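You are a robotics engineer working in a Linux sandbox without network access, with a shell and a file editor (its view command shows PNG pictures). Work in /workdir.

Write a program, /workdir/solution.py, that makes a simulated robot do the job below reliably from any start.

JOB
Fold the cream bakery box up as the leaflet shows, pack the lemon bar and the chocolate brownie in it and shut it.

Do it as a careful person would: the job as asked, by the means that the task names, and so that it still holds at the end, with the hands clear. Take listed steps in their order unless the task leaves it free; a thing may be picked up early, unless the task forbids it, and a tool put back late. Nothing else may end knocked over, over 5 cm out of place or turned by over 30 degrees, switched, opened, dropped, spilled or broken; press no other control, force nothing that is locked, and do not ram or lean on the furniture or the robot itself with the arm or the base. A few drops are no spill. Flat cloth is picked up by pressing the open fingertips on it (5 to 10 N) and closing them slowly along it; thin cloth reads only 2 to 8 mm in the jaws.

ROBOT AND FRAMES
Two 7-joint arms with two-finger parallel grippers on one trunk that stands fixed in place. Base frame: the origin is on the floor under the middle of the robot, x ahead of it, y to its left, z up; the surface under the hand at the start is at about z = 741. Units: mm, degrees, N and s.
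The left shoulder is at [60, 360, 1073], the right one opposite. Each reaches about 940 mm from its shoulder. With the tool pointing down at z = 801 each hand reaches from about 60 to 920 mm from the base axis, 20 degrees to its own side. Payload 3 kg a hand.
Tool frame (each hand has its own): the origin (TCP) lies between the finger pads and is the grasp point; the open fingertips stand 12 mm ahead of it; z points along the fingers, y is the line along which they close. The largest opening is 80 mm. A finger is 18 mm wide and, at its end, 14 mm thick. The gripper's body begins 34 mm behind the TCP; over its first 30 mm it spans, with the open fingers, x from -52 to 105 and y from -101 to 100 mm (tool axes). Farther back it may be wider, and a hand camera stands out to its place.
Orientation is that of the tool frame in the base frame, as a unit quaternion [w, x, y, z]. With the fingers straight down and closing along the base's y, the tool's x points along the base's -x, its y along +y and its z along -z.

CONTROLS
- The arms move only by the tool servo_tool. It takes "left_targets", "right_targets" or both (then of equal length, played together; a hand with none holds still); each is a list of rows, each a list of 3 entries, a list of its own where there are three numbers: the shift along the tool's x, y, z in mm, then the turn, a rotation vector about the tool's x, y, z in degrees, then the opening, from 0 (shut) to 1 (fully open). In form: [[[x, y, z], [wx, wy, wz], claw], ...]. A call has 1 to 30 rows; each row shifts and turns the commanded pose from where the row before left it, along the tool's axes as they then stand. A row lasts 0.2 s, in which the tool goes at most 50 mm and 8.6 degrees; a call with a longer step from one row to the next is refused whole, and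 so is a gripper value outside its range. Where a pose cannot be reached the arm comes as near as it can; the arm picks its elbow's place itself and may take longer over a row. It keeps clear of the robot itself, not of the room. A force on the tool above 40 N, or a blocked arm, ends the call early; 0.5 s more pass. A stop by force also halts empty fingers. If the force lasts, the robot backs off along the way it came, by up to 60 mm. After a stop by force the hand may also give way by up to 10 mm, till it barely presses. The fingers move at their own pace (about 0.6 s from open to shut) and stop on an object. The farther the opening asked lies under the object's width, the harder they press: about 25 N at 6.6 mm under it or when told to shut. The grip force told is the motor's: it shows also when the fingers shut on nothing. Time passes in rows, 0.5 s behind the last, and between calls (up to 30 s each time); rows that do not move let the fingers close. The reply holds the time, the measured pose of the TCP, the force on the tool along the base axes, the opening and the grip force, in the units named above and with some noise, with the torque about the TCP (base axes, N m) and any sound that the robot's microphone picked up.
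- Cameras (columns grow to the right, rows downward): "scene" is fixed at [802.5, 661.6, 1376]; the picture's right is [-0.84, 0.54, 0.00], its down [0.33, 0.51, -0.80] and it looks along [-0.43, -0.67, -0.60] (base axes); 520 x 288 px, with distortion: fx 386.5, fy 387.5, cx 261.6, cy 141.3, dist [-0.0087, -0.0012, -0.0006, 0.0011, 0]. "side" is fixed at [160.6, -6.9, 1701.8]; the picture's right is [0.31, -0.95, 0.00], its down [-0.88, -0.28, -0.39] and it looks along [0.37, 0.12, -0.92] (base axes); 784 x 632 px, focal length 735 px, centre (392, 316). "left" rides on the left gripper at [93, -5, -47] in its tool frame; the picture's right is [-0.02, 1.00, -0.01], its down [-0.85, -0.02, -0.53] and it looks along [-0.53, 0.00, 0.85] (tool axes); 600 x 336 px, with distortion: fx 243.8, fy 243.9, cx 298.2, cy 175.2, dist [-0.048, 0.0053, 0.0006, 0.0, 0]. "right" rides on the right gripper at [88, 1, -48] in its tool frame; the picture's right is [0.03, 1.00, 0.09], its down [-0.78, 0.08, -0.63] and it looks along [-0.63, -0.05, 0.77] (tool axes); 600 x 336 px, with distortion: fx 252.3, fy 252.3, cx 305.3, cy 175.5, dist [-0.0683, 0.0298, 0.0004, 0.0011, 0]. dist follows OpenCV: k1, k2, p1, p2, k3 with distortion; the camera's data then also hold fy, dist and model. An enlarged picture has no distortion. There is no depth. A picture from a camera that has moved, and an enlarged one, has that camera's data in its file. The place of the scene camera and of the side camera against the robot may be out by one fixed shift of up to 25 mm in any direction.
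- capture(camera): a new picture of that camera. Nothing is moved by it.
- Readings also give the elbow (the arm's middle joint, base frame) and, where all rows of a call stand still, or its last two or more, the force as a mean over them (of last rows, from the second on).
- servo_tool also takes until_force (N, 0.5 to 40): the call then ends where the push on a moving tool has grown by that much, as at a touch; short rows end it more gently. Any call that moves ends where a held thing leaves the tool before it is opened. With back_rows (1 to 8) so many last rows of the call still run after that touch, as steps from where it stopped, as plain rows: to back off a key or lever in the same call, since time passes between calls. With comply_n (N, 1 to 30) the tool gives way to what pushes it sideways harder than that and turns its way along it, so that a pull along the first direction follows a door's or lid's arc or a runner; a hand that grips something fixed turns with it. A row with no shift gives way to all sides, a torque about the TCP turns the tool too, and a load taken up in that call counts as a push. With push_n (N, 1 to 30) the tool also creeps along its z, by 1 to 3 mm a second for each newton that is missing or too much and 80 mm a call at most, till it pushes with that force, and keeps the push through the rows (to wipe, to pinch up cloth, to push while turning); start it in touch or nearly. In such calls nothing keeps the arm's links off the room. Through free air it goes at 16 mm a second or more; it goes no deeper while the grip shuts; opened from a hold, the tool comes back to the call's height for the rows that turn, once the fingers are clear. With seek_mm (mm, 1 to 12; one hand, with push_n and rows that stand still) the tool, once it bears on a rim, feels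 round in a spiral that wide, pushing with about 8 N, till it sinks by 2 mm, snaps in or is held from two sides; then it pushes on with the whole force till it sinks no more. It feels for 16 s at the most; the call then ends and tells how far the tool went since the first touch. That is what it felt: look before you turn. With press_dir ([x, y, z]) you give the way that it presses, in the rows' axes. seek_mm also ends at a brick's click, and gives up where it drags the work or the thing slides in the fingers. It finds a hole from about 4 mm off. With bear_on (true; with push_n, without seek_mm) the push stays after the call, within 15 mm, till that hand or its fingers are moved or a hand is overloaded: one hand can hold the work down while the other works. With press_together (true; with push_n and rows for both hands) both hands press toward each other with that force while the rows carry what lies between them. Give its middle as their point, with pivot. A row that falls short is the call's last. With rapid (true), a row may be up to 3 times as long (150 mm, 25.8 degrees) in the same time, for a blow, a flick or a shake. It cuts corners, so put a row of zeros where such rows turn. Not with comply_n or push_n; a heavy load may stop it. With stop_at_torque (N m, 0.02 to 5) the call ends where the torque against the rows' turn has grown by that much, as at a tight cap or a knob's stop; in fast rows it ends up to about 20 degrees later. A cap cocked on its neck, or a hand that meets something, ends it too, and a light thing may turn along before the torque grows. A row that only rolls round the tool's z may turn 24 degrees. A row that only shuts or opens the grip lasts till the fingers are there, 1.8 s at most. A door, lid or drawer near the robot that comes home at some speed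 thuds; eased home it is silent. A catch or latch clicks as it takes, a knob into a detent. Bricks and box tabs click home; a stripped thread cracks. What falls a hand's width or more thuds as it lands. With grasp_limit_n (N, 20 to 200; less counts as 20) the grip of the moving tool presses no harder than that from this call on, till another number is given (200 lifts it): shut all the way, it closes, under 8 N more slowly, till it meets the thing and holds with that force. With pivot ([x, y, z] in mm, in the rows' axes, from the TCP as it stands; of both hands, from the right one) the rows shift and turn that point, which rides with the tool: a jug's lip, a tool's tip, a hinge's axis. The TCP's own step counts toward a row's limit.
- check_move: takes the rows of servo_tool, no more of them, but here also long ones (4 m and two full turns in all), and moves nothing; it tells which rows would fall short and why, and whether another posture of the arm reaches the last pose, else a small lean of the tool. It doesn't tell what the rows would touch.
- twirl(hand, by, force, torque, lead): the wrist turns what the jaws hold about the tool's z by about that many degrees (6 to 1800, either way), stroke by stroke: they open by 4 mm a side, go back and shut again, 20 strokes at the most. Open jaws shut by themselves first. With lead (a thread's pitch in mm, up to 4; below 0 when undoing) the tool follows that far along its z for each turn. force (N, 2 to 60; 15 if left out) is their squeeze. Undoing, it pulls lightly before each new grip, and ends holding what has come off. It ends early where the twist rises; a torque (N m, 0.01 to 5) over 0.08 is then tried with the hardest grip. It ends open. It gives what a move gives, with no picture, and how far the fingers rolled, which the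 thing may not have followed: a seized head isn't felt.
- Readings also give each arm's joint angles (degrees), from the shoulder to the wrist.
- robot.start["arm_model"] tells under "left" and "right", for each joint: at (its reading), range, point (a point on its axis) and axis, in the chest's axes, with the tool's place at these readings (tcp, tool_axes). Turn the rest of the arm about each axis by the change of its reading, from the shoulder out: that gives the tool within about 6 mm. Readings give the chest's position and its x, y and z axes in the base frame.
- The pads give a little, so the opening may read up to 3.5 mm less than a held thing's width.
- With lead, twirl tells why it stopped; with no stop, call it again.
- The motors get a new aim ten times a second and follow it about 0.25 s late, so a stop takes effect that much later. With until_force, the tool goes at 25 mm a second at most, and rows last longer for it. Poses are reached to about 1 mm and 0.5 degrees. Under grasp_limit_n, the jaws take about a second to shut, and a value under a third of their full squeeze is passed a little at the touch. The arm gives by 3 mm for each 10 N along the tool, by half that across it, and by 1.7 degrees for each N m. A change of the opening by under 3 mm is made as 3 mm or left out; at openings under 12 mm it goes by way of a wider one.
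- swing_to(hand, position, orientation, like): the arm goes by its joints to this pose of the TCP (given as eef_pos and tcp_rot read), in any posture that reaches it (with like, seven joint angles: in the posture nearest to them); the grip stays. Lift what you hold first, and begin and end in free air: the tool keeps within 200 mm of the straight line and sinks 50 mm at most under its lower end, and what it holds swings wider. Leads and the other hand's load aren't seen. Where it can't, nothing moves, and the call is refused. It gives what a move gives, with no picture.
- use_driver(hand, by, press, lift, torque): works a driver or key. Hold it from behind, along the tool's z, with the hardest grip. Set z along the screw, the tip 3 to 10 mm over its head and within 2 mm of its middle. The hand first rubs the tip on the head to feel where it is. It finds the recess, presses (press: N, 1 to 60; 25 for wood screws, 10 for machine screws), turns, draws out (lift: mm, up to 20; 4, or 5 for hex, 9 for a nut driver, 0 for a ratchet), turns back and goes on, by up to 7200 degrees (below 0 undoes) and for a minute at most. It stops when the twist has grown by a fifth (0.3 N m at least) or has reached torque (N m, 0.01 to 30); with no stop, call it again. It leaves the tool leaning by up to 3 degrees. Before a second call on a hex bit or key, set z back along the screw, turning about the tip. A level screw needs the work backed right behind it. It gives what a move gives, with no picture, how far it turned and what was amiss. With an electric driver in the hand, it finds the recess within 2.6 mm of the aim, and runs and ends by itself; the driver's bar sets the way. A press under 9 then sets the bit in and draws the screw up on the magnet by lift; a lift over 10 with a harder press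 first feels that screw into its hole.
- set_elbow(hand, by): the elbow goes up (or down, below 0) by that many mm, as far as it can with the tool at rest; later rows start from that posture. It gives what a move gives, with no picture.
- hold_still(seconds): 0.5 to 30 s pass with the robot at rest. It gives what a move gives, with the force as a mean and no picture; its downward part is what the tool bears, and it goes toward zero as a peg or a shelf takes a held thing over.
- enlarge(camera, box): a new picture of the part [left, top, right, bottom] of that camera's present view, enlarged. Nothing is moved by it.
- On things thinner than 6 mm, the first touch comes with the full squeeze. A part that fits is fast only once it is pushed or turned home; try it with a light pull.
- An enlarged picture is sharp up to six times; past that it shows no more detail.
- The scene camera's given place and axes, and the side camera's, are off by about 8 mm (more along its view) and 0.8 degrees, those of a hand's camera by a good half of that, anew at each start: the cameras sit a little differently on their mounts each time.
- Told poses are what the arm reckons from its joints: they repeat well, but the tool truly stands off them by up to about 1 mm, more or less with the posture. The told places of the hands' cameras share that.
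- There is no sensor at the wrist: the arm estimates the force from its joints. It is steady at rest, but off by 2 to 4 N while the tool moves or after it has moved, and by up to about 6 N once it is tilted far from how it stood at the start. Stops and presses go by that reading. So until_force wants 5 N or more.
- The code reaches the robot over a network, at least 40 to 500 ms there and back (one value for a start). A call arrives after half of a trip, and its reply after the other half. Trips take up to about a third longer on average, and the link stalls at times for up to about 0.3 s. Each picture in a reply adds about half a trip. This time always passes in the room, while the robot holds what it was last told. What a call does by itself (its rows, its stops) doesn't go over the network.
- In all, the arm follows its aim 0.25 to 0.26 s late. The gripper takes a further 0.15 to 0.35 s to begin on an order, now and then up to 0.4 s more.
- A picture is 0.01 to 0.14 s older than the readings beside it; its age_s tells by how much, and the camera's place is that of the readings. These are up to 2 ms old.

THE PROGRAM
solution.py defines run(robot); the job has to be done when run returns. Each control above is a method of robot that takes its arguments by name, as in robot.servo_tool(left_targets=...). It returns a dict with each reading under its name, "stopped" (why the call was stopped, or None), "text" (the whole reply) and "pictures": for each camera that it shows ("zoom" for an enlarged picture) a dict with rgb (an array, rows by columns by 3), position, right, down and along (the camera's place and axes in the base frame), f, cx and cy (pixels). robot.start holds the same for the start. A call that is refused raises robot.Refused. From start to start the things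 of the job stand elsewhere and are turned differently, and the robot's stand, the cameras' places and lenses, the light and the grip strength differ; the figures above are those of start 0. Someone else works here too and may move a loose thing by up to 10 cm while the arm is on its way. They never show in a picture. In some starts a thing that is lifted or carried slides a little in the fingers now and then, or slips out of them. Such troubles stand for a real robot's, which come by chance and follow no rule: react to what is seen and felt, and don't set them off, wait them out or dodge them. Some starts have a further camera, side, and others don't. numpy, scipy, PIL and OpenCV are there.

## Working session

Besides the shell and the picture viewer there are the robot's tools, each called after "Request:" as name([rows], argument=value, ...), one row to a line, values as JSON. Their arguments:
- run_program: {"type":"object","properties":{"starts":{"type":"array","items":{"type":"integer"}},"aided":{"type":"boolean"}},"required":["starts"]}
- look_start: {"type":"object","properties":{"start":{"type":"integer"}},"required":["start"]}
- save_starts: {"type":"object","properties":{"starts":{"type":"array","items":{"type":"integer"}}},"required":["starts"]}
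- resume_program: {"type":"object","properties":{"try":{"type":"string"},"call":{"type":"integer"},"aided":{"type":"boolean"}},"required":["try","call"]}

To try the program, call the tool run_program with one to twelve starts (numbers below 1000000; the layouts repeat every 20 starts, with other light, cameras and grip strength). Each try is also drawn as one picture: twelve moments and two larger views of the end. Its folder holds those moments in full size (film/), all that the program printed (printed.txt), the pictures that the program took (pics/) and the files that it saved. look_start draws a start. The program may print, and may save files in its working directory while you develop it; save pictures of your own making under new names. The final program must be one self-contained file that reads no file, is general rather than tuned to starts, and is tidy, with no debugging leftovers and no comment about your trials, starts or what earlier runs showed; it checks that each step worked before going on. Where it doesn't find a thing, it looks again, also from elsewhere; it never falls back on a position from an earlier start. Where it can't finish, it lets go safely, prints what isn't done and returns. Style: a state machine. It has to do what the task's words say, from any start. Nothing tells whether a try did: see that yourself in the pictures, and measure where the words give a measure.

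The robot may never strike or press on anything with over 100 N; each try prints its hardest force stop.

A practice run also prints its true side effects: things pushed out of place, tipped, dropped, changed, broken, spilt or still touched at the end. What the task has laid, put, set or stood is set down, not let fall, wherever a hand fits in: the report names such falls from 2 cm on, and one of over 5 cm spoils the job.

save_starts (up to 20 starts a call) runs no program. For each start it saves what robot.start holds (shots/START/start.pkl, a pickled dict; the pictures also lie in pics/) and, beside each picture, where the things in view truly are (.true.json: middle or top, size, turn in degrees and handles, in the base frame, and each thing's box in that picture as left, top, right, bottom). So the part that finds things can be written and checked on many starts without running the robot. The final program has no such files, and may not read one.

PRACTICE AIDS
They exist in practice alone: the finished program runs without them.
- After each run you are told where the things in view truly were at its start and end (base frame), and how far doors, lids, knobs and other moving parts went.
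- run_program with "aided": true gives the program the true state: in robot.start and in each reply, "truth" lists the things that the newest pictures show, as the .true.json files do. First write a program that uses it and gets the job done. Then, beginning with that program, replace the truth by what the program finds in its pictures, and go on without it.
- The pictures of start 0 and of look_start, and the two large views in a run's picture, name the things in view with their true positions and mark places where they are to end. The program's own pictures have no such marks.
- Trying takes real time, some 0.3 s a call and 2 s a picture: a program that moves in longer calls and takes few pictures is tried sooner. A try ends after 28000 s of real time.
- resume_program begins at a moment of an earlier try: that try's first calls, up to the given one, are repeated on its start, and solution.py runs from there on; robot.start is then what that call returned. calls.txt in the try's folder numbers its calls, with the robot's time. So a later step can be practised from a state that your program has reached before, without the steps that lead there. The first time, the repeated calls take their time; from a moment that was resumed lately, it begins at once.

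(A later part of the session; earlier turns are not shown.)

```bash
cd /workdir && wc -l src/*.py && cat src/c_vision.py
```

```text
   88 src/a_head.py
  141 src/b_model.py
  205 src/c_vision.py
  155 src/d_plan.py
  200 src/e_arms.py
  311 src/f_job.py
  102 src/f_pack.py
  102 src/g_job2.py
   45 src/h_run.py
 1349 total
# ------------------------------------------------------------------ finding models in pictures

SEEN = 0.45               # least edge support of a thing that counts as found
WIDE_WINDOWS = (7, 7, 6, 6, 5, 5, 4, 4, 3, 3, 2, 2, 1.5, 1.5, 1.5)


class View:
    """One picture of a hand camera, with its map of oriented edges.

    `mounts` holds each camera's correction (shift and turn in its own axes) and is shared by all views.
    """

    def __init__(self, picture, hand, tool, opening, mounts):
        self.hand, self.mounts = hand, mounts
        self.told = pose(picture["position"], spin(unspin(np.c_[picture["right"], picture["down"], picture["along"]])))
        self.focal = np.array([picture["f"], picture.get("fy", picture["f"])], np.float32)
        self.centre = np.array([picture["cx"], picture["cy"]], np.float32)
        K = np.r_[np.c_[np.diag(self.focal), self.centre], [[0, 0, 1]]]
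        rgb = np.asarray(picture["rgb"], np.float32)
        maps = cv2.initUndistortRectifyMap(K, np.array(picture.get("dist", [0.0] * 5)), None, K, rgb.shape[1::-1], cv2.CV_32F)
        self.rgb = cv2.remap(rgb, *maps, cv2.INTER_LINEAR, borderMode=cv2.BORDER_REPLICATE)
        self.clear = cv2.remap(np.ones(rgb.shape[:2], np.uint8), *maps, cv2.INTER_NEAREST)
        for s in (-1, 1):
            finger = [(x, s * (opening / 2 + y), z) for x in (-11, 11) for y, z in ((-3, 14), (17, 14), (-3, -36), (32, -36))]
            outline = cv2.convexHull(self.pixels(apply(inv(self.told) @ tool, finger)).astype(np.int32))
            cv2.fillConvexPoly(self.clear, outline, 0)
        shade = np.log(cv2.GaussianBlur(self.rgb, (0, 0), 0.7) + 20)
        gx, gy = (cv2.Scharr(shade, cv2.CV_32F, *d) / 32 for d in ((1, 0), (0, 1)))
        doubled = np.dstack([(gx * gx - gy * gy).mean(2), 2 * (gx * gy).mean(2)])
        slope = np.sqrt(norm(doubled, axis=2))
        noise = 3 * np.median(slope) + 0.004
        self.edges = doubled * (self.clear * np.sqrt(np.minimum(slope / noise, 4)) / (slope ** 2 + noise ** 2))[..., None]

    def camera(self):
        mount = self.mounts[self.hand]
        return self.told @ pose(mount[:3], spin(mount[3:]))

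    def pixels(self, points):
        """Project points that are given in the camera's axes."""
        return points[..., :2] / np.maximum(points[..., 2:], 5) * self.focal + self.centre

    def trace(self, points, tangents):
        """Pixels and unit normals of edge samples that are given in the camera's axes."""
        run = tangents[..., :2] * points[..., 2:] - points[..., :2] * tangents[..., 2:]
        run = run / (np.hypot(run[..., :1], run[..., 1:]) + 1e-6)
        return self.pixels(points), np.stack([-run[..., 1], run[..., 0]], -1)

    def field(self, blur):
        """Edge map and clear-view mask; a blurred edge keeps its height."""
        edges = cv2.GaussianBlur(self.edges, (0, 0), blur) * np.hypot(1, blur / 1.5) if blur else self.edges
        return np.dstack([edges, self.clear]).astype(np.float32)

    def colours(self, points):
        """Colour at base-frame points (rows x columns x 3), and whether each is in clear view."""
        pixels = self.pixels(apply(inv(self.camera()), points))
        return sample(self.rgb, pixels), sample(self.clear, pixels) > 0


def sample(image, pixels):
    return cv2.remap(image, np.ascontiguousarray(pixels, np.float32), None, cv2.INTER_LINEAR)


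def response(field, pixels, normals):
    """How strong an edge with these normals is at these pixels, and whether they are in clear view."""
    values, nx, ny = sample(field, pixels), normals[..., 0], normals[..., 1]
    return values[..., 0] * (nx * nx - ny * ny) + values[..., 1] * 2 * nx * ny, values[..., 2]


def scores(views, shape, place, xs=(0,), ys=(0,), yaws=(0,), blur=0.0, every=1, only=True):
    """Edge support of a shape on a grid of offsets (yaw, x, y) from a place; `blur` is in mm."""
    x, y, yaw, z = place
    offsets = np.array([(a, b, 0) for a in xs for b in ys], np.float32)
    total, count, possible = np.zeros((len(yaws), len(offsets))), 0, 1
    for view in views:
        camera = view.camera()
        field = view.field(blur * view.focal[0] / norm(camera[:3, 3] - [x, y, z]))
        moves, clear = (offsets @ camera[:3, :3]).astype(np.float32)[:, None], np.zeros_like(total)
        for i, turn in enumerate(yaws):
            T = inv(camera) @ placed(x, y, yaw + turn, z)
            if i % 4 == 0:
                seen = np.flatnonzero(shape.visible(inv(T)[:3, 3]) & only)[::every]
            if len(seen):
                points = apply(T, shape.points[seen]).astype(np.float32) + moves
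                strength, ok = response(field, *view.trace(points, (shape.tangents[seen] @ T[:3, :3].T).astype(np.float32)))
                total[i] += strength.sum(1)
                clear[i] = ok.sum(1)
        count, possible = count + clear, possible + len(seen)
    return (total / (0.75 * count + 0.25 * possible)).reshape(len(yaws), len(xs), len(ys))


def search(views, shape, place, reach, turn, step, only=True):
    """The best supported place within `reach` mm and `turn` degrees, on a grid of about `step` mm."""
    radius = np.sqrt((shape.points[:, :2] ** 2).sum(1).mean())
    xs, yaws = span(reach, step), span(turn, np.degrees(step / radius))
    table = scores(views, shape, place, xs, xs, yaws, blur=0.5 * step, every=1 + int(step // 2), only=only)
    k, i, j = np.unravel_index(table.argmax(), table.shape)
    return np.add(place, [xs[i], xs[j], yaws[k], 0])


def snap(views, model, start, slack, windows=(3, 3, 2.5, 2, 2, 1.5, 1.5, 1.5)):
    """Pull a model onto the nearest edges.

    model(q) gives a shape and its pose in the base frame; `slack` is how far each parameter may be off.
    """
    q, slack, steps = np.array(start, float), np.array(slack, float), np.arange(-7, 7.1, 0.5)
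    fields = [view.field(0) for view in views]

    def traces(q, seen=None):
        shape, T = model(q)
        Ts = [inv(view.camera()) @ T for view in views]
        seen = seen or [shape.visible(inv(T)[:3, 3]) for T in Ts]
        return [v.trace(apply(T, shape.points[s]), shape.tangents[s] @ T[:3, :3].T) for v, T, s in zip(views, Ts, seen)], seen

    for window in windows:
        now, seen = traces(q)
        profile = np.concatenate([response(f, p[:, None] + steps[:, None] * n[:, None], n[:, None])[0]
                                  for f, (p, n) in zip(fields, now)])
        pull = np.maximum(profile, 0) ** 2 * np.exp(-0.5 * (steps / window) ** 2)
        miss, weight = pull @ steps / (pull.sum(1) + 1e-6), np.minimum(pull.max(1), 1)
        pixels, normals = map(np.concatenate, zip(*now))
        J = np.array([((np.concatenate([p for p, _ in traces(q + 0.01 * d, seen)[0]]) - pixels) * normals).sum(1) * 100
                      for d in np.diag(slack)]).T
        JW = J.T * weight / 10
        q += slack * np.linalg.solve(JW @ J + np.eye(len(q)), 1.3 * JW @ miss - (q - start) / slack)
    model(q)
    return q


def find_box(views, place, folds, creases):
    """Edge support, place and folds of the box; the named creases may stand at any angle."""
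    shape = box_shape(folds)
    sure = ~shape.part([name for crease in creases for name in family(crease)])
    near, far = (search(views, shape, p, 10, 4, 2.5, sure) for p in (place, search(views, shape, place, 130, 36, 10)))
    fits = [fit_box(views, p, guess, creases) for p in [near] + [far] * int(norm(far - near) > 5)
            for guess in [folds] + [guess_fold(views, p, folds, crease) for crease in creases]]
    return max(fits, key=lambda fit: fit[0])


def guess_fold(views, place, folds, crease):
    """The folds with this crease at its best supported angle."""
    def support(angles):
        shape = box_shape({**folds, **angles})
        return scores(views, shape, place, blur=len(angles), only=shape.part(family(crease))).item()

    if crease in CHAINED:
        options = [{crease: a, CHAINED[crease]: b} for a in range(0, 100, 5) for b in range(0, 100, 5)]
    else:
        options = [{crease: a} for a in range(-30 * (crease[0] == "ear"), 135, 3)]
    return {**folds, **max(options, key=support)}


def fit_box(views, place, folds, creases):
    folds = dict(folds)
    moved = [name for crease in creases for name in {crease, CHAINED.get(crease, crease)}]
    moved += [name for name in PANELS if name[0] == "ear" and PANELS[name][0] in creases]
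    sharp = [name for name in folds if folds[name] > 40]

    def model(q):
        folds.update(zip(moved, q[3:]))
        return box_shape(folds, sharp), placed(*q[:3], place[3])

    q = snap(views, model, [*place[:3], *[folds.get(name, 0) for name in moved]], [4, 4, 2] + [8] * len(moved))
    place = np.r_[q[:3], place[3]]
    return scores(views, model(q)[0], place).item(), place, folds


def find_bars(views, centre, reach, z, size):
    """The lemon bar (pale top) and the brownie near `centre`, each as x, y, yaw, z, length, width, height."""
    xs, yaws, found = span(reach, 5), np.arange(0, 180, 7.5), []
    table = scores(views, block_shape(size), [*centre, 0, z], xs, xs, yaws, blur=2.5, every=2)
    for _ in range(5):
        k, i, j = np.unravel_index(table.argmax(), table.shape)
        table[:, np.hypot(*np.meshgrid(xs - xs[i], xs - xs[j], indexing="ij")) < 35] = 0
        start = np.r_[centre + xs[[i, j]], yaws[k], z, size]
        bar = snap(views, lambda q: (block_shape(q[4:]), placed(*q[:4])), start, [5, 5, 6, 2, 8, 4, 2], WIDE_WINDOWS)
        found.append((scores(views, block_shape(bar[4:]), bar[:4]).item(), bar))
    bars = {}
    for support, bar in sorted(found, key=lambda item: -item[0]):
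        if support > SEEN and all(gap(bar, other) > -4 for other in bars.values()):
            bars.setdefault(LEMON if paleness(views, bar) > 0.62 else BROWNIE, bar)
    return bars


def footprint(bar, scale=0.5):
    """A grid of points on a bar's top."""
    grid = np.dstack([*np.meshgrid(np.linspace(-scale, scale, 15), np.linspace(-scale, scale, 7)), np.ones((7, 15))])
    return apply(placed(*bar[:4]), grid * bar[4:])


def distance(points, bar):
    """Least level distance of the points from a bar; below zero inside it."""
    out = abs(apply(inv(placed(*bar[:4])), points)[..., :2]) - bar[4:6] / 2
    return (norm(np.maximum(out, 0), axis=-1) + np.minimum(out.max(-1), 0)).min()


def gap(bar, other):
    return distance(footprint(bar), other)


def paleness(views, bar):
    """Brightness of a bar's top against the brightest in the picture."""
    tops = [(view.colours(footprint(bar, 0.35)), np.percentile(view.rgb[..., 1], 98)) for view in views]
    return np.median(np.concatenate([colour[clear][:, 1] / white for (colour, clear), white in tops] + [[0]]))
```

```bash
cd /workdir && cat src/f_pack.py && cat src/h_run.py && cat src/a_head.py
```

```text
    def look_for_bars(self, wanted):
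        """Look from two sides where the bars were last seen, then farther round and on the way to the box."""
        last = np.mean([self.bars[name][:2] if name in self.bars else self.table.bars_at for name in wanted], 0)
        size = np.mean([bar[4:] for bar in self.bars.values()] or [BAR], 0)
        for centre, height, reach in ((last, 210, 130), (last, 320, 190), ((last + self.place[:2]) / 2, 300, 190), (self.place[:2], 250, 130)):
            views = []
            for yaw in (-170, -70):
                views += self.views_from(left=in_reach(LEFT, centre + 40 * down(yaw)[:2, 0], self.place[3] + height, down(yaw)))
            bars = find_bars(views, centre, reach, self.place[3] + BOARD + 1, size)
            self.bars.update(bars)
            if all(name in bars for name in wanted):
                return
        raise Trouble("the " + " or the ".join(wanted) + " was not found")

    def finger_room(self, name, offset):
        """Room for each finger that holds this bar `offset` off its middle, up to the other bar and the box's walls."""
        bar = self.bars[name]
        walls = [np.r_[apply(placed(*self.place), [u, v, 0])[:2], self.place[2:], *size]
                 for u, v, *size in ((-81.5, 0, 5, 150), (81.5, 0, 5, 150), (0, 73.5, 163, 10), (0, -73.5, 163, 5))]
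        others = walls + [other for other in self.bars.values() if other is not bar]
        fingers = [[(offset + x, s * (bar[5] / 2 + y), 0) for x in (-9, 0, 9) for y in (4, 9, FINGER)] for s in (-1, 1)]
        return np.array([min(distance(apply(placed(*bar[:4]), finger), other) for other in others) for finger in fingers])

    def in_box(self, bar):
        return apply(inv(placed(*self.place)), footprint(bar)).reshape(-1, 3)

    def lies_in_box(self, bar):
        return (abs(self.in_box(bar)[:, :2] + [0, 4]) < [73, 67]).all()

    def pack_bar(self):
        """Move the bar that is easier to take into the box, with a grip too light to dent it."""
        self.doubtful = []
        self.make_room(FOR_LID)
        arms, wanted = self.arms, [name for name in (LEMON, BROWNIE) if name not in self.packed]
        arms.go(RIGHT, in_reach(RIGHT, self.place[:2] + [20, -270], self.place[3] + 230, down(45)))
        self.look_for_bars(wanted)
        name, offset = max(((name, offset) for name in wanted for offset in (0, -10, 10)),
                           key=lambda grasp: min(*self.finger_room(*grasp), 4 if grasp[1] else 40))
        bar, room = self.bars[name], self.finger_room(name, offset)
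        if room.min() < 0:
            if not self.lies_in_box(bar):
                raise Trouble(f"there is no room for the fingers beside the {name}")
            return self.packed.append(name)
        play = np.maximum(room - 4, 2)
        play = np.minimum(play, 27 - min(*play, 13.5))
        width, u = bar[5] + 1, -36.0
        for other in self.packed:
            taken = self.in_box(self.bars[other])[:, 0]
            u = max(34, taken.max() + width / 2 + 18) if taken.mean() < 0 else min(-34, taken.min() - width / 2 - 18)

        def over_bar(z):
            xy = apply(placed(*bar[:4]), [offset, (play[1] - play[0]) / 2, 0])[:2]
            return pose([*xy, self.place[3] + z + TIP[2]], down(wrap(bar[2] + 110, 180) - 110))

        arms.hover(left=(over_bar(HOVER), min(80, width + play.sum())))
        if scores([arms.view(LEFT)], block_shape(bar[4:]), bar[:4], blur=1.5).item() < SEEN:
            raise Trouble(f"the {name} is no longer where it was")
        arms.go(LEFT, over_bar(BOARD + GRIP_HEIGHT), step=4, until_force=10)
        self.taken_from = arms.aim[LEFT]
        self.grip_softly(width)
        arms.go(LEFT, over_bar(CARRY + GRIP_HEIGHT), step=8)
        middle = apply(inv(arms.aim[LEFT]), [*bar[:2], self.place[3] + CARRY]) * [1, 0, 1]
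        for z, step in ((CARRY, 12), (CARD + 1, 4)):
            if not self.holds_bar():
                raise Trouble(f"the {name} is not in the fingers")
            arms.go(LEFT, self.at([u, -3, z], down(-90), middle), step=step, turn=4)
        arms.grip(LEFT, arms.opening[LEFT] + 7)
        self.taken_from = None
        arms.go(LEFT, self.raised(arms.aim[LEFT]), step=5)
        seen = find_bars(self.look(), self.place[:2], 60, self.place[3] + CARD + 1, bar[4:])
        self.bars.update(seen)
        if name not in seen or not self.lies_in_box(seen[name]):
            raise Trouble(f"the {name} does not lie in the box")
        self.packed.append(name)

    def grip_softly(self, width):
        """Close a little farther each time until the jaws press with 2 to 3 N.

        Jaws that meet a thing during a move pinch it hard for a moment, so they start from wide and arrive after the move.
        """
        arms, T, wide, opening = self.arms, self.arms.aim[LEFT], self.arms.opening[LEFT], width - 2
        while opening > width - 11:
            arms.go(LEFT, shifted(T, [0, 0, 1]), opening=wide, grasp_limit_n=20)
            arms.wait(0.5)
            arms.go(LEFT, T, opening=opening)
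            arms.wait(1)
            squeeze = self.mean_squeeze()
            if squeeze > 2:
                return
            opening -= min(3, (2.8 - squeeze) / BAR_STIFFNESS)
        raise Trouble("nothing is between the fingers")

    def mean_squeeze(self):
        readings = []
        for _ in range(3):
            self.arms.wait(0.5)
            readings.append(self.arms.squeeze(LEFT))
        return np.mean(readings)

    def holds_bar(self):
        return self.arms.squeeze(LEFT) > 0.8 or self.mean_squeeze() > 0.6

# ------------------------------------------------------------------ the state machine

STATES = {
    "find the box": (Job.survey,),
    "fold the near side": (Job.fold_side, -1),
    "fold the far side": (Job.fold_side, 1),
    "fold the far front ear": (Job.fold_ear, 1, 1),
    "fold the far back ear": (Job.fold_ear, 1, -1),
    "fold the near front ear": (Job.fold_ear, -1, 1),
    "fold the near back ear": (Job.fold_ear, -1, -1),
    "lock the front wall": (Job.fold_front,),
    "fold the near wing": (Job.fold_wing, -1),
    "fold the far wing": (Job.fold_wing, 1),
    "fold the flap": (Job.fold_flap,),
    "pack the first bar": (Job.pack_bar,),
    "pack the second bar": (Job.pack_bar,),
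    "raise the lid": (Job.raise_lid,),
    "lower the lid": (Job.lower_lid,),
    "shut the lid": (Job.shut_lid,),
}
TRIES = 4


def enter(job, state):
    """Do a state's work and return the next state."""
    work, *arguments = STATES[state]
    order = list(STATES) + [None]
    return work(job, *arguments) or order[order.index(state) + 1]


def run(robot):
    job, state, failures = Job(robot), next(iter(STATES)), dict.fromkeys(STATES, 0)
    while state:
        try:
            if failures[state] and job.table:
                job.look(*job.doubtful)
            state = enter(job, state)
        except (Trouble, robot.Refused) as trouble:
            failures[state] += 1
            print(f"Could not {state}: {trouble}.")
            job.let_go()
            if failures[state] == TRIES:
                print("Not done: " + ", ".join(list(STATES)[list(STATES).index(state):]) + ".")
                break
    job.stand_back()
"""Fold the bakery box, pack the lemon bar and the brownie in it and shut it.

Box frame: origin on the table under the middle of the box's floor, u across the box, v toward its
front wall, z up.  The right hand works on the +u side, the left hand on the -u side.
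Lengths are in mm, angles in degrees.
"""
import re
from contextlib import suppress

import cv2
import numpy as np
from numpy.linalg import inv, norm
from scipy.spatial.transform import Rotation

LEFT, RIGHT = HANDS = ("left", "right")
HAND_ON = {-1: LEFT, 1: RIGHT}
DOWN = np.diag([-1.0, 1.0, -1.0])
FINGER = 14.0             # thickness of a fingertip
TIP = (0, 0, 12)          # tool point between the fingertips
OUTER = (0, 54, 12)       # outer edge of one open fingertip
HOVER = 65.0              # height of the fingertips between steps


class Trouble(Exception):
    """A step did not go as planned."""


class Bump(Trouble):
    """A move was stopped by force."""


# ------------------------------------------------------------------ geometry

def sin(a):
    return np.sin(np.radians(a))


def cos(a):
    return np.cos(np.radians(a))


def rot(axis, a):
    return Rotation.from_euler(axis, a, degrees=True).as_matrix()


def spin(vector):
    return Rotation.from_rotvec(vector, degrees=True).as_matrix()


def unspin(R):
    return Rotation.from_matrix(R).as_rotvec(degrees=True)


def down(yaw):
    """Orientation of a tool that points straight down."""
    return rot("z", yaw) @ DOWN


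def pose(p, R=np.eye(3)):
    T = np.eye(4)
    T[:3, :3], T[:3, 3] = R, p
    return T


def placed(x, y, yaw, z):
    return pose([x, y, z], rot("z", yaw))


def shifted(T, d):
    return pose(T[:3, 3] + d, T[:3, :3])


def about(point, R):
    return pose(point - R @ point, R)


def apply(T, points):
    return np.asarray(points, float) @ T[:3, :3].T + T[:3, 3]


def wrap(a, period=360):
    return (a + period / 2) % period - period / 2


def span(half, step):
    return np.arange(-(half // step), half // step + 1) * step
```

```bash
cd /workdir && cat src/f_job.py && cat src/g_job2.py
```

```text
# ------------------------------------------------------------------ the job

GRIP_HEIGHT = 5.0         # of the fingertips above the board
POISE = 6.0               # height of a finger that is about to press
PAD_GIVE = 1.0            # how far a pressed fingertip gives
CARRY = 58.0              # height of a carried bar's foot


def lid_point(back, lid, s, inward=0.0):
    """(v, z) of the point `s` along the lid from its crease and `inward` off its middle plane."""
    a = back + lid
    return np.array([-76.5 - 42.8 * cos(back) - s * cos(a) + inward * sin(a), 1.5 + 42.8 * sin(back) + s * sin(a) + inward * cos(a)])


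def in_reach(hand, xy, z, R):
    """The tool pose nearest to this one that the arm reaches with ease."""
    out = np.subtract(xy, SHOULDERS[hand])
    return pose([*(SHOULDERS[hand] + out * np.clip(norm(out), REACH[0] + 25, REACH[1] - 10) / norm(out)), z], R)


def aside(T):
    """A pose of the left hand, moved out of the right arm's way."""
    return in_reach(LEFT, T[:2, 3] + [0, 120], T[2, 3], T[:3, :3])


class Job:
    """The states' work.  Each state checks its result and raises Trouble if it is not there."""

    def __init__(self, robot):
        self.arms = Arms(robot)
        self.place = None     # x, y, yaw of the box and the table's height
        self.folds = {}       # angle of each crease, as last seen
        self.bent = {}        # how far each crease was last bent over
        self.table = None
        self.bars = {}        # x, y, yaw, z, length, width, height of each bar, as last seen
        self.packed = []
        self.taken_from = None    # pose in which the left hand took the bar that it holds
        self.doubtful = []    # creases that the present state moves

    # ---- helpers: moving in the box frame

    def at(self, p, R, tip=TIP):
        """Tool pose that puts the tool point `tip` at p, with p and R in the box frame."""
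        return placed(*self.place) @ pose(np.subtract(p, R @ tip), R)

    def raised(self, T):
        return shifted(T, [0, 0, max(0, self.place[3] + HOVER + TIP[2] - T[2, 3])])

    def approach(self, **waypoints):
        """Bring both hands down to their work.  They fit side by side only level, and with the right elbow spread."""
        arms, (left, right) = self.arms, ((self.raised(waypoints[hand][0]), waypoints[hand][1]) for hand in HANDS)
        arms.move({LEFT: [(aside(left[0]), left[1])], RIGHT: [right]})
        arms.set_posture(RIGHT, SPREAD if norm(right[0][:2, 3] - SHOULDERS[RIGHT]) > SPREAD_FROM else UPRIGHT)
        arms.set_posture(LEFT, UPRIGHT)
        arms.hover(left=left, right=right)
        self.check_place([arms.view(hand) for hand in HANDS])
        arms.move({hand: [waypoint] for hand, waypoint in waypoints.items()}, step=15)

    def withdraw(self):
        """The way back from `approach`."""
        left, right = (self.raised(self.arms.aim[hand]) for hand in HANDS)
        if min(T[2, 3] for T in self.arms.aim.values()) < self.place[3] + HOVER:
            self.arms.move({LEFT: [left, aside(left)], RIGHT: [right, right]}, step=20)

    def let_go(self):
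        """Free both hands after a failure; a bar goes back to where it lay, and either hand may have to wait for the other."""
        arms, table = self.arms, 760 if self.place is None else self.place[3]
        with suppress(Trouble, arms.robot.Refused):
            if self.taken_from is not None and self.holds_bar():
                arms.go(LEFT, self.raised(arms.aim[LEFT]), self.raised(self.taken_from), self.taken_from, step=8)
        self.taken_from = None
        for hand in HANDS * 2:
            with suppress(Trouble, arms.robot.Refused):
                if arms.squeeze(hand) > 0.8:
                    arms.grip(hand, min(80, arms.width(hand) + 10))
                arms.rise(hand, table + HOVER + TIP[2], step=10)

    def holder(self, p, R, surface=CARD, finger=1):
        """Waypoint with one corner of one fingertip just over p: a corner slides without chatter."""
        corner = (9, finger * OUTER[1], TIP[2])
        return self.at([*p, surface + POISE], R @ rot("x", 4 * finger) @ rot("y", -4), corner), 80

    def press(self, hand, depth):
        """Let a poised holder lean on the card."""
        self.arms.land(hand, shifted(self.arms.aim[hand], [0, 0, -POISE - depth]))

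    def stroke(self, hand, crease, offset, yaw, tip, length):
        _, origin, out, _ = PANELS[crease]
        box = placed(*self.place)
        frame = box @ placed(*np.add(origin, offset), np.degrees(np.arctan2(out[1], out[0])), 0)
        return Stroke(self.arms, hand, frame, box[:3, :3] @ down(yaw), tip, length)

    # ---- helpers: looking

    def views_from(self, **poses):
        for hand in poses:
            self.arms.set_posture(hand, UPRIGHT)
        self.arms.hover(**{hand: (T, 80) for hand, T in poses.items()})
        return [self.arms.view(hand) for hand in poses]

    def look(self, *creases):
        """Find the box from above, and measure its folds; those named may stand at any angle."""
        self.withdraw()
        v = min(0, 0.5 * np.mean(PANELS[creases[0]][3], 0)[1]) if creases else -30
        for height in (190, 330):
            centre = apply(placed(*self.place), [0, v, height])
            views = self.views_from(**{hand: in_reach(hand, centre[:2] + [40 * s, -130 * s], centre[2], down(90 * s - 45))
                                       for s, hand in HAND_ON.items()})
            support, place, folds = find_box(views, self.place, self.folds, creases)
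            if support > SEEN:
                self.place, self.folds = place, folds
                return views
        raise Trouble("the box was not found")

    def check_place(self, views):
        """Someone may have moved the box since it was last looked at."""
        shape = box_shape(self.folds)
        here = scores(views, shape, self.place, blur=1.5).item()
        if here < SEEN and scores(views, shape, search(views, shape, self.place, 110, 0, 4), blur=1.5).item() > max(SEEN, 2 * here):
            raise Trouble("the box has been moved")

    def angle(self, crease):
        return self.folds.get(crease, 0.0)

    # ---- helpers: sliding the box to where a step has room

    def make_room(self, needs, *later):
        """Slide the box until `needs` are met, where possible to a place that also suits the later steps."""
        for _ in range(4):
            have = self.table.margin(needs, self.place)
            for n in range(len(later), -1, -1):
                all_needs = sum(later[:n], needs)
                goal = self.table.best_place(all_needs, self.place, 240, np.arange(-60, -17, 3), 28)
                if self.table.margin(all_needs, goal) > 12:
                    break
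            if have > min(8, self.table.margin(needs, goal) - 8):
                return
            self.slide(goal)
        if self.table.margin(needs, self.place) < -20:
            raise Trouble("there is no room to work")

    def slide(self, goal):
        """Press on the box with one finger of each hand and draw it along."""
        flat = self.angle("front") < 10
        spots = {LEFT: (0, 100 if flat else 45), RIGHT: (0, -112)}
        outline = BLANK if self.angle("front") < 70 else TRAY
        way = (goal - self.place[:3]) * [1.03, 1.03, 1.1]
        places = [self.table.best_place(outline, p, 48, [p[2]], 8) for p in self.place[:3] + np.linspace(0, way, 9)[1:]]
        turn = (goal[2] - self.place[2]) * (1 if flat else 0.5)
        self.approach(**{hand: self.holder(spots[hand], down(90 * s + turn)) for s, hand in HAND_ON.items()})
        for hand in HANDS:
            self.press(hand, 4.5)
        self.arms.move({hand: [shifted(self.arms.aim[hand], apply(placed(*p, self.place[3]) - placed(*self.place), [*spots[hand], 0]))
                               for p in places] for hand in HANDS}, step=3)
        self.place = np.r_[goal, self.place[3]]
        self.look()

    # ---- states

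    def survey(self):
        """Find the blank, feel the table's height, correct the hand cameras and map the table."""
        arms, blank, views = self.arms, box_shape({}), []
        for tilt in (22, 0):
            views += self.views_from(**{hand: pose([450, -40 - 210 * s, 1130], rot("y", tilt) @ DOWN) for s, hand in HAND_ON.items()})
        place = search(views, blank, search(views, blank, [550, -120, -15, 741], 260, 70, 10), 12, 5, 3)
        self.place = snap(views, lambda q: (blank, placed(*q)), place, [10, 10, 3, 10])
        if scores(views, blank, self.place, blur=4).item() < SEEN:
            raise Trouble("the flat box was not found")
        centre = apply(placed(*self.place), [0, -60, 270])
        for yaw in (80, 170):
            views += self.views_from(**{hand: in_reach(hand, centre[:2] - [0, 140 * s], centre[2], down(s * yaw))
                                        for s, hand in HAND_ON.items()})
        self.feel_table()

        def model(q):
            arms.mounts.update(left=q[3:9], right=q[9:])
            return blank, placed(*q[:3], self.place[3])

        start, slack = np.r_[self.place[:3], np.zeros(12)], [10, 10, 2] + [5, 5, 10, 0.6, 0.6, 0.6] * 2
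        self.place[:3] = snap(views, model, start, slack, WIDE_WINDOWS)[:3]
        if min(scores([view], blank, self.place).item() for view in views[4:]) < SEEN:
            raise Trouble("the cameras disagree about the box")
        self.table = Tabletop(views, self.place)
        self.look()

    def feel_table(self):
        arms, start = self.arms, self.holder((0, -30), down(45 - self.place[2]), CARD + 15)[0]
        arms.hover(left=aside(arms.aim[LEFT]), right=self.raised(start))
        arms.go(RIGHT, start, step=15)
        for _ in range(15):
            arms.land(RIGHT, shifted(arms.aim[RIGHT], [0, 0, -3.5]))
            if arms.lag(RIGHT)[2] > 2.5:
                self.place[3] += (arms.measured(RIGHT) - start)[2, 3] + POISE + 15 + PAD_GIVE
                return arms.go(RIGHT, self.raised(start))
        raise Trouble("the table was not felt")

    def fold(self, crease, stroke, holder, rest, over, dwell):
        """Stand a panel up while the other hand holds its parent down.  It springs back to about `rest`."""
        other, self.doubtful = HANDS[stroke.hand == LEFT], [crease]
        if crease in self.bent and self.angle(crease) > 0.6 * rest:
            over = self.bent[crease] + min(20, (rest - self.angle(crease)) / 0.6)
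        self.approach(**{stroke.hand: stroke.above(), other: holder})
        stroke.land()
        self.press(other, 9)
        if self.angle(crease) < 12:
            stroke.lift_edge()
        self.bent[crease] = min(over, 176)
        stroke.bend(self.bent[crease], dwell)
        self.folds[crease] = rest

    def fold_side(self, s):
        side = ("side", s)
        if self.angle(side) < 81:
            self.make_room(FOR_SIDES, FOR_EARS + FOR_FRONT)
            stroke = self.stroke(HAND_ON[s], side, (0, -35 * s), 90 * s, OUTER, 43.1)
            self.fold(side, stroke, self.holder((-15 * s, 44 * s), down(-90 * s)), rest=88, over=156, dwell=10)
            self.folds.update({("ear", s, e): -20 for e in (-1, 1)})
            self.look(side)
        if self.angle(side) < 81:
            raise Trouble("the side does not stand")

    def fold_ear(self, s, e):
        """Sweep the ear inward with the inner finger, then pinch it against the side to set the crease."""
        self.make_room(FOR_EARS, FOR_FRONT)
        arms, hand, other, r = self.arms, HAND_ON[s], HAND_ON[-s], 47 if e > 0 else 41
        self.doubtful = [("ear", s, e)]

        def finger(x, y, opening, z=13, lean=0, swing=0):
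            """x, y: from the ear's crease to the finger's leading corner, inward and toward the ear."""
            R = rot("z", -swing * (s == e == 1)) @ rot("y", s * lean) @ down(90 * s)
            return self.at([s * (81.5 - x), e * (73.5 + y), z], R, (9 * s * e, opening / 2 + FINGER, TIP[2])), opening

        def sweep(a, *rest):
            return finger(r * sin(a), r * cos(a) + 1.5 * sin(a), *rest)

        hold = {(1, 1): (-60, 150), (-1, -1): (70, -180)}.get((s, e), (-35 * s, 54 * s))
        self.approach(**{hand: finger(-34, r - 5, 30, 15, 9, 40), other: self.holder(hold, down(-90 * s))})
        self.press(other, 8)
        arms.go(hand, finger(-11, r, 30, 15, 9, 35), *[sweep(a, 30, 15 + a / 15, 9, 27 - 0.6 * a) for a in (0, 15, 30, 45)], step=6)
        arms.go(hand, *[sweep(a, 60, 16) for a in (60, 75, 90)], finger(41, -15, 60), finger(41, -20, 40), step=4.5)
        arms.go(hand, finger(41, -20, 40), finger(34, -33, 24), finger(27.5, -38, 15), step=2.5)
        arms.go(hand, finger(41, -15, 55), finger(41, 15, 60), step=15)
        self.folds["ear", s, e] = 86
        self.look(("ear", s, e))
        if self.angle(("ear", s, e)) < 72:
            raise Trouble("the ear does not stay in")

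    def fold_front(self):
        """Crease the knee, stand the front wall up, roll it over the ears and squeeze the tabs into their slots."""
        self.make_room(FOR_FRONT)
        arms, stroke = self.arms, self.stroke(LEFT, "front", (0, 0), 0, (0, -21, 12), 91.5)
        self.doubtful, holder = ["front"], self.holder((10, -50), down(90))

        def pad(x, z, opening, tilt, depth=0.0):
            """x, z: the pad of the inner finger at its tip, or a point `depth` behind it."""
            R = stroke.frame[:3, :3] @ rot("y", tilt) @ down(-90)
            return pose(apply(stroke.frame, [x, 0, z]) - R @ [0, -opening / 2 - depth, TIP[2]], R), opening

        def inner_wall(front, knee, r):
            a = front + knee
            return np.array([43.5 * cos(front) + r * cos(a) + 1.5 * sin(a) - 1, 1.5 + 43.5 * sin(front) + r * sin(a) - 1.5 * cos(a)])

        if self.angle("front") + 2 * self.angle("inner") < 135:
            self.approach(left=stroke.above(), right=holder)
            stroke.land()
            self.press(RIGHT, 9)
            if inner_wall(self.angle("front"), 2 * self.angle("inner"), 48)[1] < 15:
                stroke.lift_edge()
            arms.go(LEFT, *[pad(*inner_wall(10 + 8 * t, 5 + 65 * t, 48) - [0, 7], 14, 0, FINGER) for t in np.linspace(0, 1, 12)], step=4)
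            arms.go(LEFT, *[pad(*inner_wall(20 + 68 * t, 70, 39), 14 + 30 * t, 18 * t, FINGER) for t in np.linspace(0, 1, 15)], step=3, turn=3)
        else:
            self.approach(left=pad(43.5 * cos(self.angle("front")) - 22, 53, 44, 24), right=holder)
            self.press(RIGHT, 9)
        arms.go(LEFT, pad(-30, 49, 40, 18), pad(-32, 44, 37, 15), pad(-31, 36, 35, 12), step=2, turn=3)
        arms.go(RIGHT, self.raised(arms.aim[RIGHT]), self.at([130, -90, HOVER], down(90)), step=20)
        arms.go(LEFT, pad(-28, 26, 31, 6), pad(-26, 17, 28, 0), pad(-25, 10, 26, 0), step=2, turn=3)
        arms.go(LEFT, pad(-21, 12, 22, 0), pad(-11.5, 13, 14, 0), step=2)
        for pinch in (9.4, 9.0, 9.6, 8.6, 9.2, 8.0):
            arms.go(LEFT, pad(-11.5, 14, 14, 0), step=2, opening=14)
            arms.grip(LEFT, pinch)
            arms.land(LEFT, shifted(arms.aim[LEFT], [0, 0, -7]))
            if arms.clicks >= 2:
                break
            arms.grip(LEFT, 14)
        arms.grip(LEFT, 24)
        self.folds.update({"front": 89, "inner": 90, ("ear", -1, 1): 90, ("ear", 1, 1): 90})
        self.look("front")
        if not arms.clicks or self.angle("front") < 78:
            raise Trouble("the tabs are not in their slots")
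        self.folds.update(front=89, inner=90)

    def fold_wing(self, s):
        """The wings are left springy: their pressure on the sides is what holds the lid shut."""
        wing = ("wing", s)
        if self.angle(wing) < 46:
            self.make_room(FOR_WINGS, FOR_FLAP, FOR_LID)
            stroke = self.stroke(HAND_ON[s], wing, (0, -203 - 25 * s), 90 * s, OUTER, 34.4)
            self.fold(wing, stroke, self.holder((-15 * s, -203 + 54 * s), down(-90 * s)), rest=56, over=108, dwell=0.5)
            self.look(wing)
        if self.angle(wing) < 46:
            raise Trouble("the wing does not stay up")

    def fold_flap(self):
        if self.angle("flap") < 89:
            self.make_room(FOR_FLAP, FOR_LID)
            stroke = self.stroke(RIGHT, "flap", (35, 0), 180, (0, -21, 12), 33.8)
            self.fold("flap", stroke, self.holder((-44, -200), down(0), finger=-1), rest=96, over=166, dwell=10)
            self.look("flap")
        if self.angle("flap") < 89:
            raise Trouble("the flap does not stand")

    def hold_front(self, right):
        """Hold the tray down by its front wall, with the right hand at the given waypoint."""
        self.doubtful = ["back"]
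        self.approach(left=self.holder((-48, 81), rot("y", -10) @ down(-90), surface=48), right=right)
        self.press(LEFT, 9)

    def raise_lid(self):
        """Pinch the far wing and swing the lid up about the floor's back crease, which sets that crease."""
        self.make_room(FOR_LID)
        arms = self.arms

        def pinch(back, inward=22.5, u=77):
            return self.at([u, *lid_point(back, 0, 96, inward)], rot("x", 15 - back) @ down(90), (0, 0, 0))

        if self.angle("back") < 19:
            start, self.bent["back"] = max(0, self.angle("back")), self.bent.get("back", 59) + 6
            self.hold_front((pinch(start, u=84), 56))
            arms.go(RIGHT, (pinch(start), 24), step=1.5)
            arms.grip(RIGHT, 0)
            arms.go(RIGHT, *map(pinch, np.linspace(start, self.bent["back"], 24)), step=12)
            arms.wait(3)
            arms.go(RIGHT, *map(pinch, np.linspace(self.bent["back"], 28, 8)), step=20)
            arms.grip(RIGHT, 60)
            arms.go(RIGHT, pinch(28, 80))
            self.folds.update(back=26)
            self.look("back")
        if self.angle("back") < 19:
            raise Trouble("the lid does not stay up")

    def lower_lid(self):
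        """Push the lid over with the right hand's body, then squeeze the wings in and lead them into the tray."""
        arms, opening = self.arms, 26
        if self.wings_caught():
            return

        def push(back, lid, below=18):
            p = lid_point(back, lid, 143.2 - below, -1.5) if back + lid >= 90 else lid_point(back, lid, 143.2, -1.5) - [0, below]
            return self.at([108, *p], down(90), (-24, opening / 2 + FINGER, -34))

        def palm(s, lid, u, lean=14, lift=0):
            """The palm lies on the lid's corner, with the inner fingertip at u."""
            corner = lid_point(90, lid, 144.7, -1.5) + [-4, lift]
            contact = (0, opening / 2 + FINGER + (u - 78 + 49 * sin(lean)) / cos(lean), -37)
            return self.at([s * 78, *corner], rot("y", s * lean) @ down(90 * s), contact)

        def palms(*points, step):
            arms.move({hand: [palm(s, *p) for p in points] for s, hand in HAND_ON.items()}, step=step)

        start, behind = push(22, 0), -20 * placed(*self.place)[:3, 1]
        self.hold_front((shifted(start, [0, 0, 120]), opening))
        arms.go(RIGHT, shifted(start, behind + [0, 0, 80]), shifted(start, behind), start, step=20)
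        arms.go(RIGHT, *[push(*p) for p in ((30, 2), (40, 8), (50, 10), (62, 12), (75, 14), (87, 20), (90, 34))], step=6)
        arms.go(RIGHT, push(90, 36, 0), palm(1, 36, 108, 0), palm(1, 36, 106), step=4, turn=3)
        arms.rise(LEFT, self.place[3] + 82)
        arms.go(LEFT, (self.at([-160, 72, 90], down(-90)), opening), palm(-1, 36, 160, lift=6), palm(-1, 36, 106, lift=4), step=15, turn=3)
        palms((36, 92), (36, 71), step=2)
        palms((44, 71), (52, 71), (60, 71), step=3)
        palms((60, 100), (60, 108, 14, 15), step=4)
        palms((60, 120, 14, 70), step=10)
        self.folds.update({"back": 90, "lid": 61, ("wing", -1): 86, ("wing", 1): 86})
        self.look("back")
        if not self.wings_caught():
            self.folds.update({("wing", s): 56 for s in HAND_ON})
            raise Trouble("the wings did not stay in the tray")

    def wings_caught(self):
        return self.angle("back") > 78 and self.angle("back") + self.angle("lid") > 140

    def shut_lid(self):
        """One finger stands as a shoehorn on the front wall while the other hand presses the lid down."""
        arms = self.arms
        if not self.wings_caught():
            return "lower the lid"

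        def horn(v, z):
            return self.at([-45, v, z], rot("x", -30) @ down(-90) @ rot("x", 3), (-9, 47, TIP[2]))

        def thumb(lid, lift=0):
            return self.at([30, *lid_point(90, lid, 115, -1.5) + [0, lift]], down(90) @ rot("x", 4) @ rot("y", 2), (-9, 54, TIP[2]))

        arms.go(LEFT, self.at([-110, 110, 150], down(-90), OUTER), horn(100, 66), horn(78, 58), step=15, opening=80)
        arms.go(LEFT, horn(64, 56), step=2)
        arms.land(LEFT, horn(64, 49))
        arms.go(RIGHT, thumb(60, 25), step=15, opening=80)
        arms.go(RIGHT, thumb(68), step=4)
        arms.go(RIGHT, thumb(74), thumb(81), step=2)
        arms.go(LEFT, horn(66, 58), horn(110, 80), self.at([-200, 120, HOVER], down(-90)), step=15)
        arms.go(RIGHT, thumb(88), thumb(91.5), step=2)
        arms.go(RIGHT, thumb(90, 10), step=2)
        self.folds.update(lid=90)
        self.look("back")
        if self.angle("back") + self.angle("lid") < 176:
            raise Trouble("the lid is not down")

    def stand_back(self):
        with suppress(Trouble, self.arms.robot.Refused):
            self.arms.move({hand: [in_reach(hand, T[:2, 3], max(T[2, 3], 1000), T[:3, :3])] for hand, T in self.arms.aim.items()})
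        for s, hand in HAND_ON.items():
            with suppress(Trouble, self.arms.robot.Refused):
                self.arms.go(hand, (pose([430, -430 * s, 1100], down(45 * s)), 80))
```

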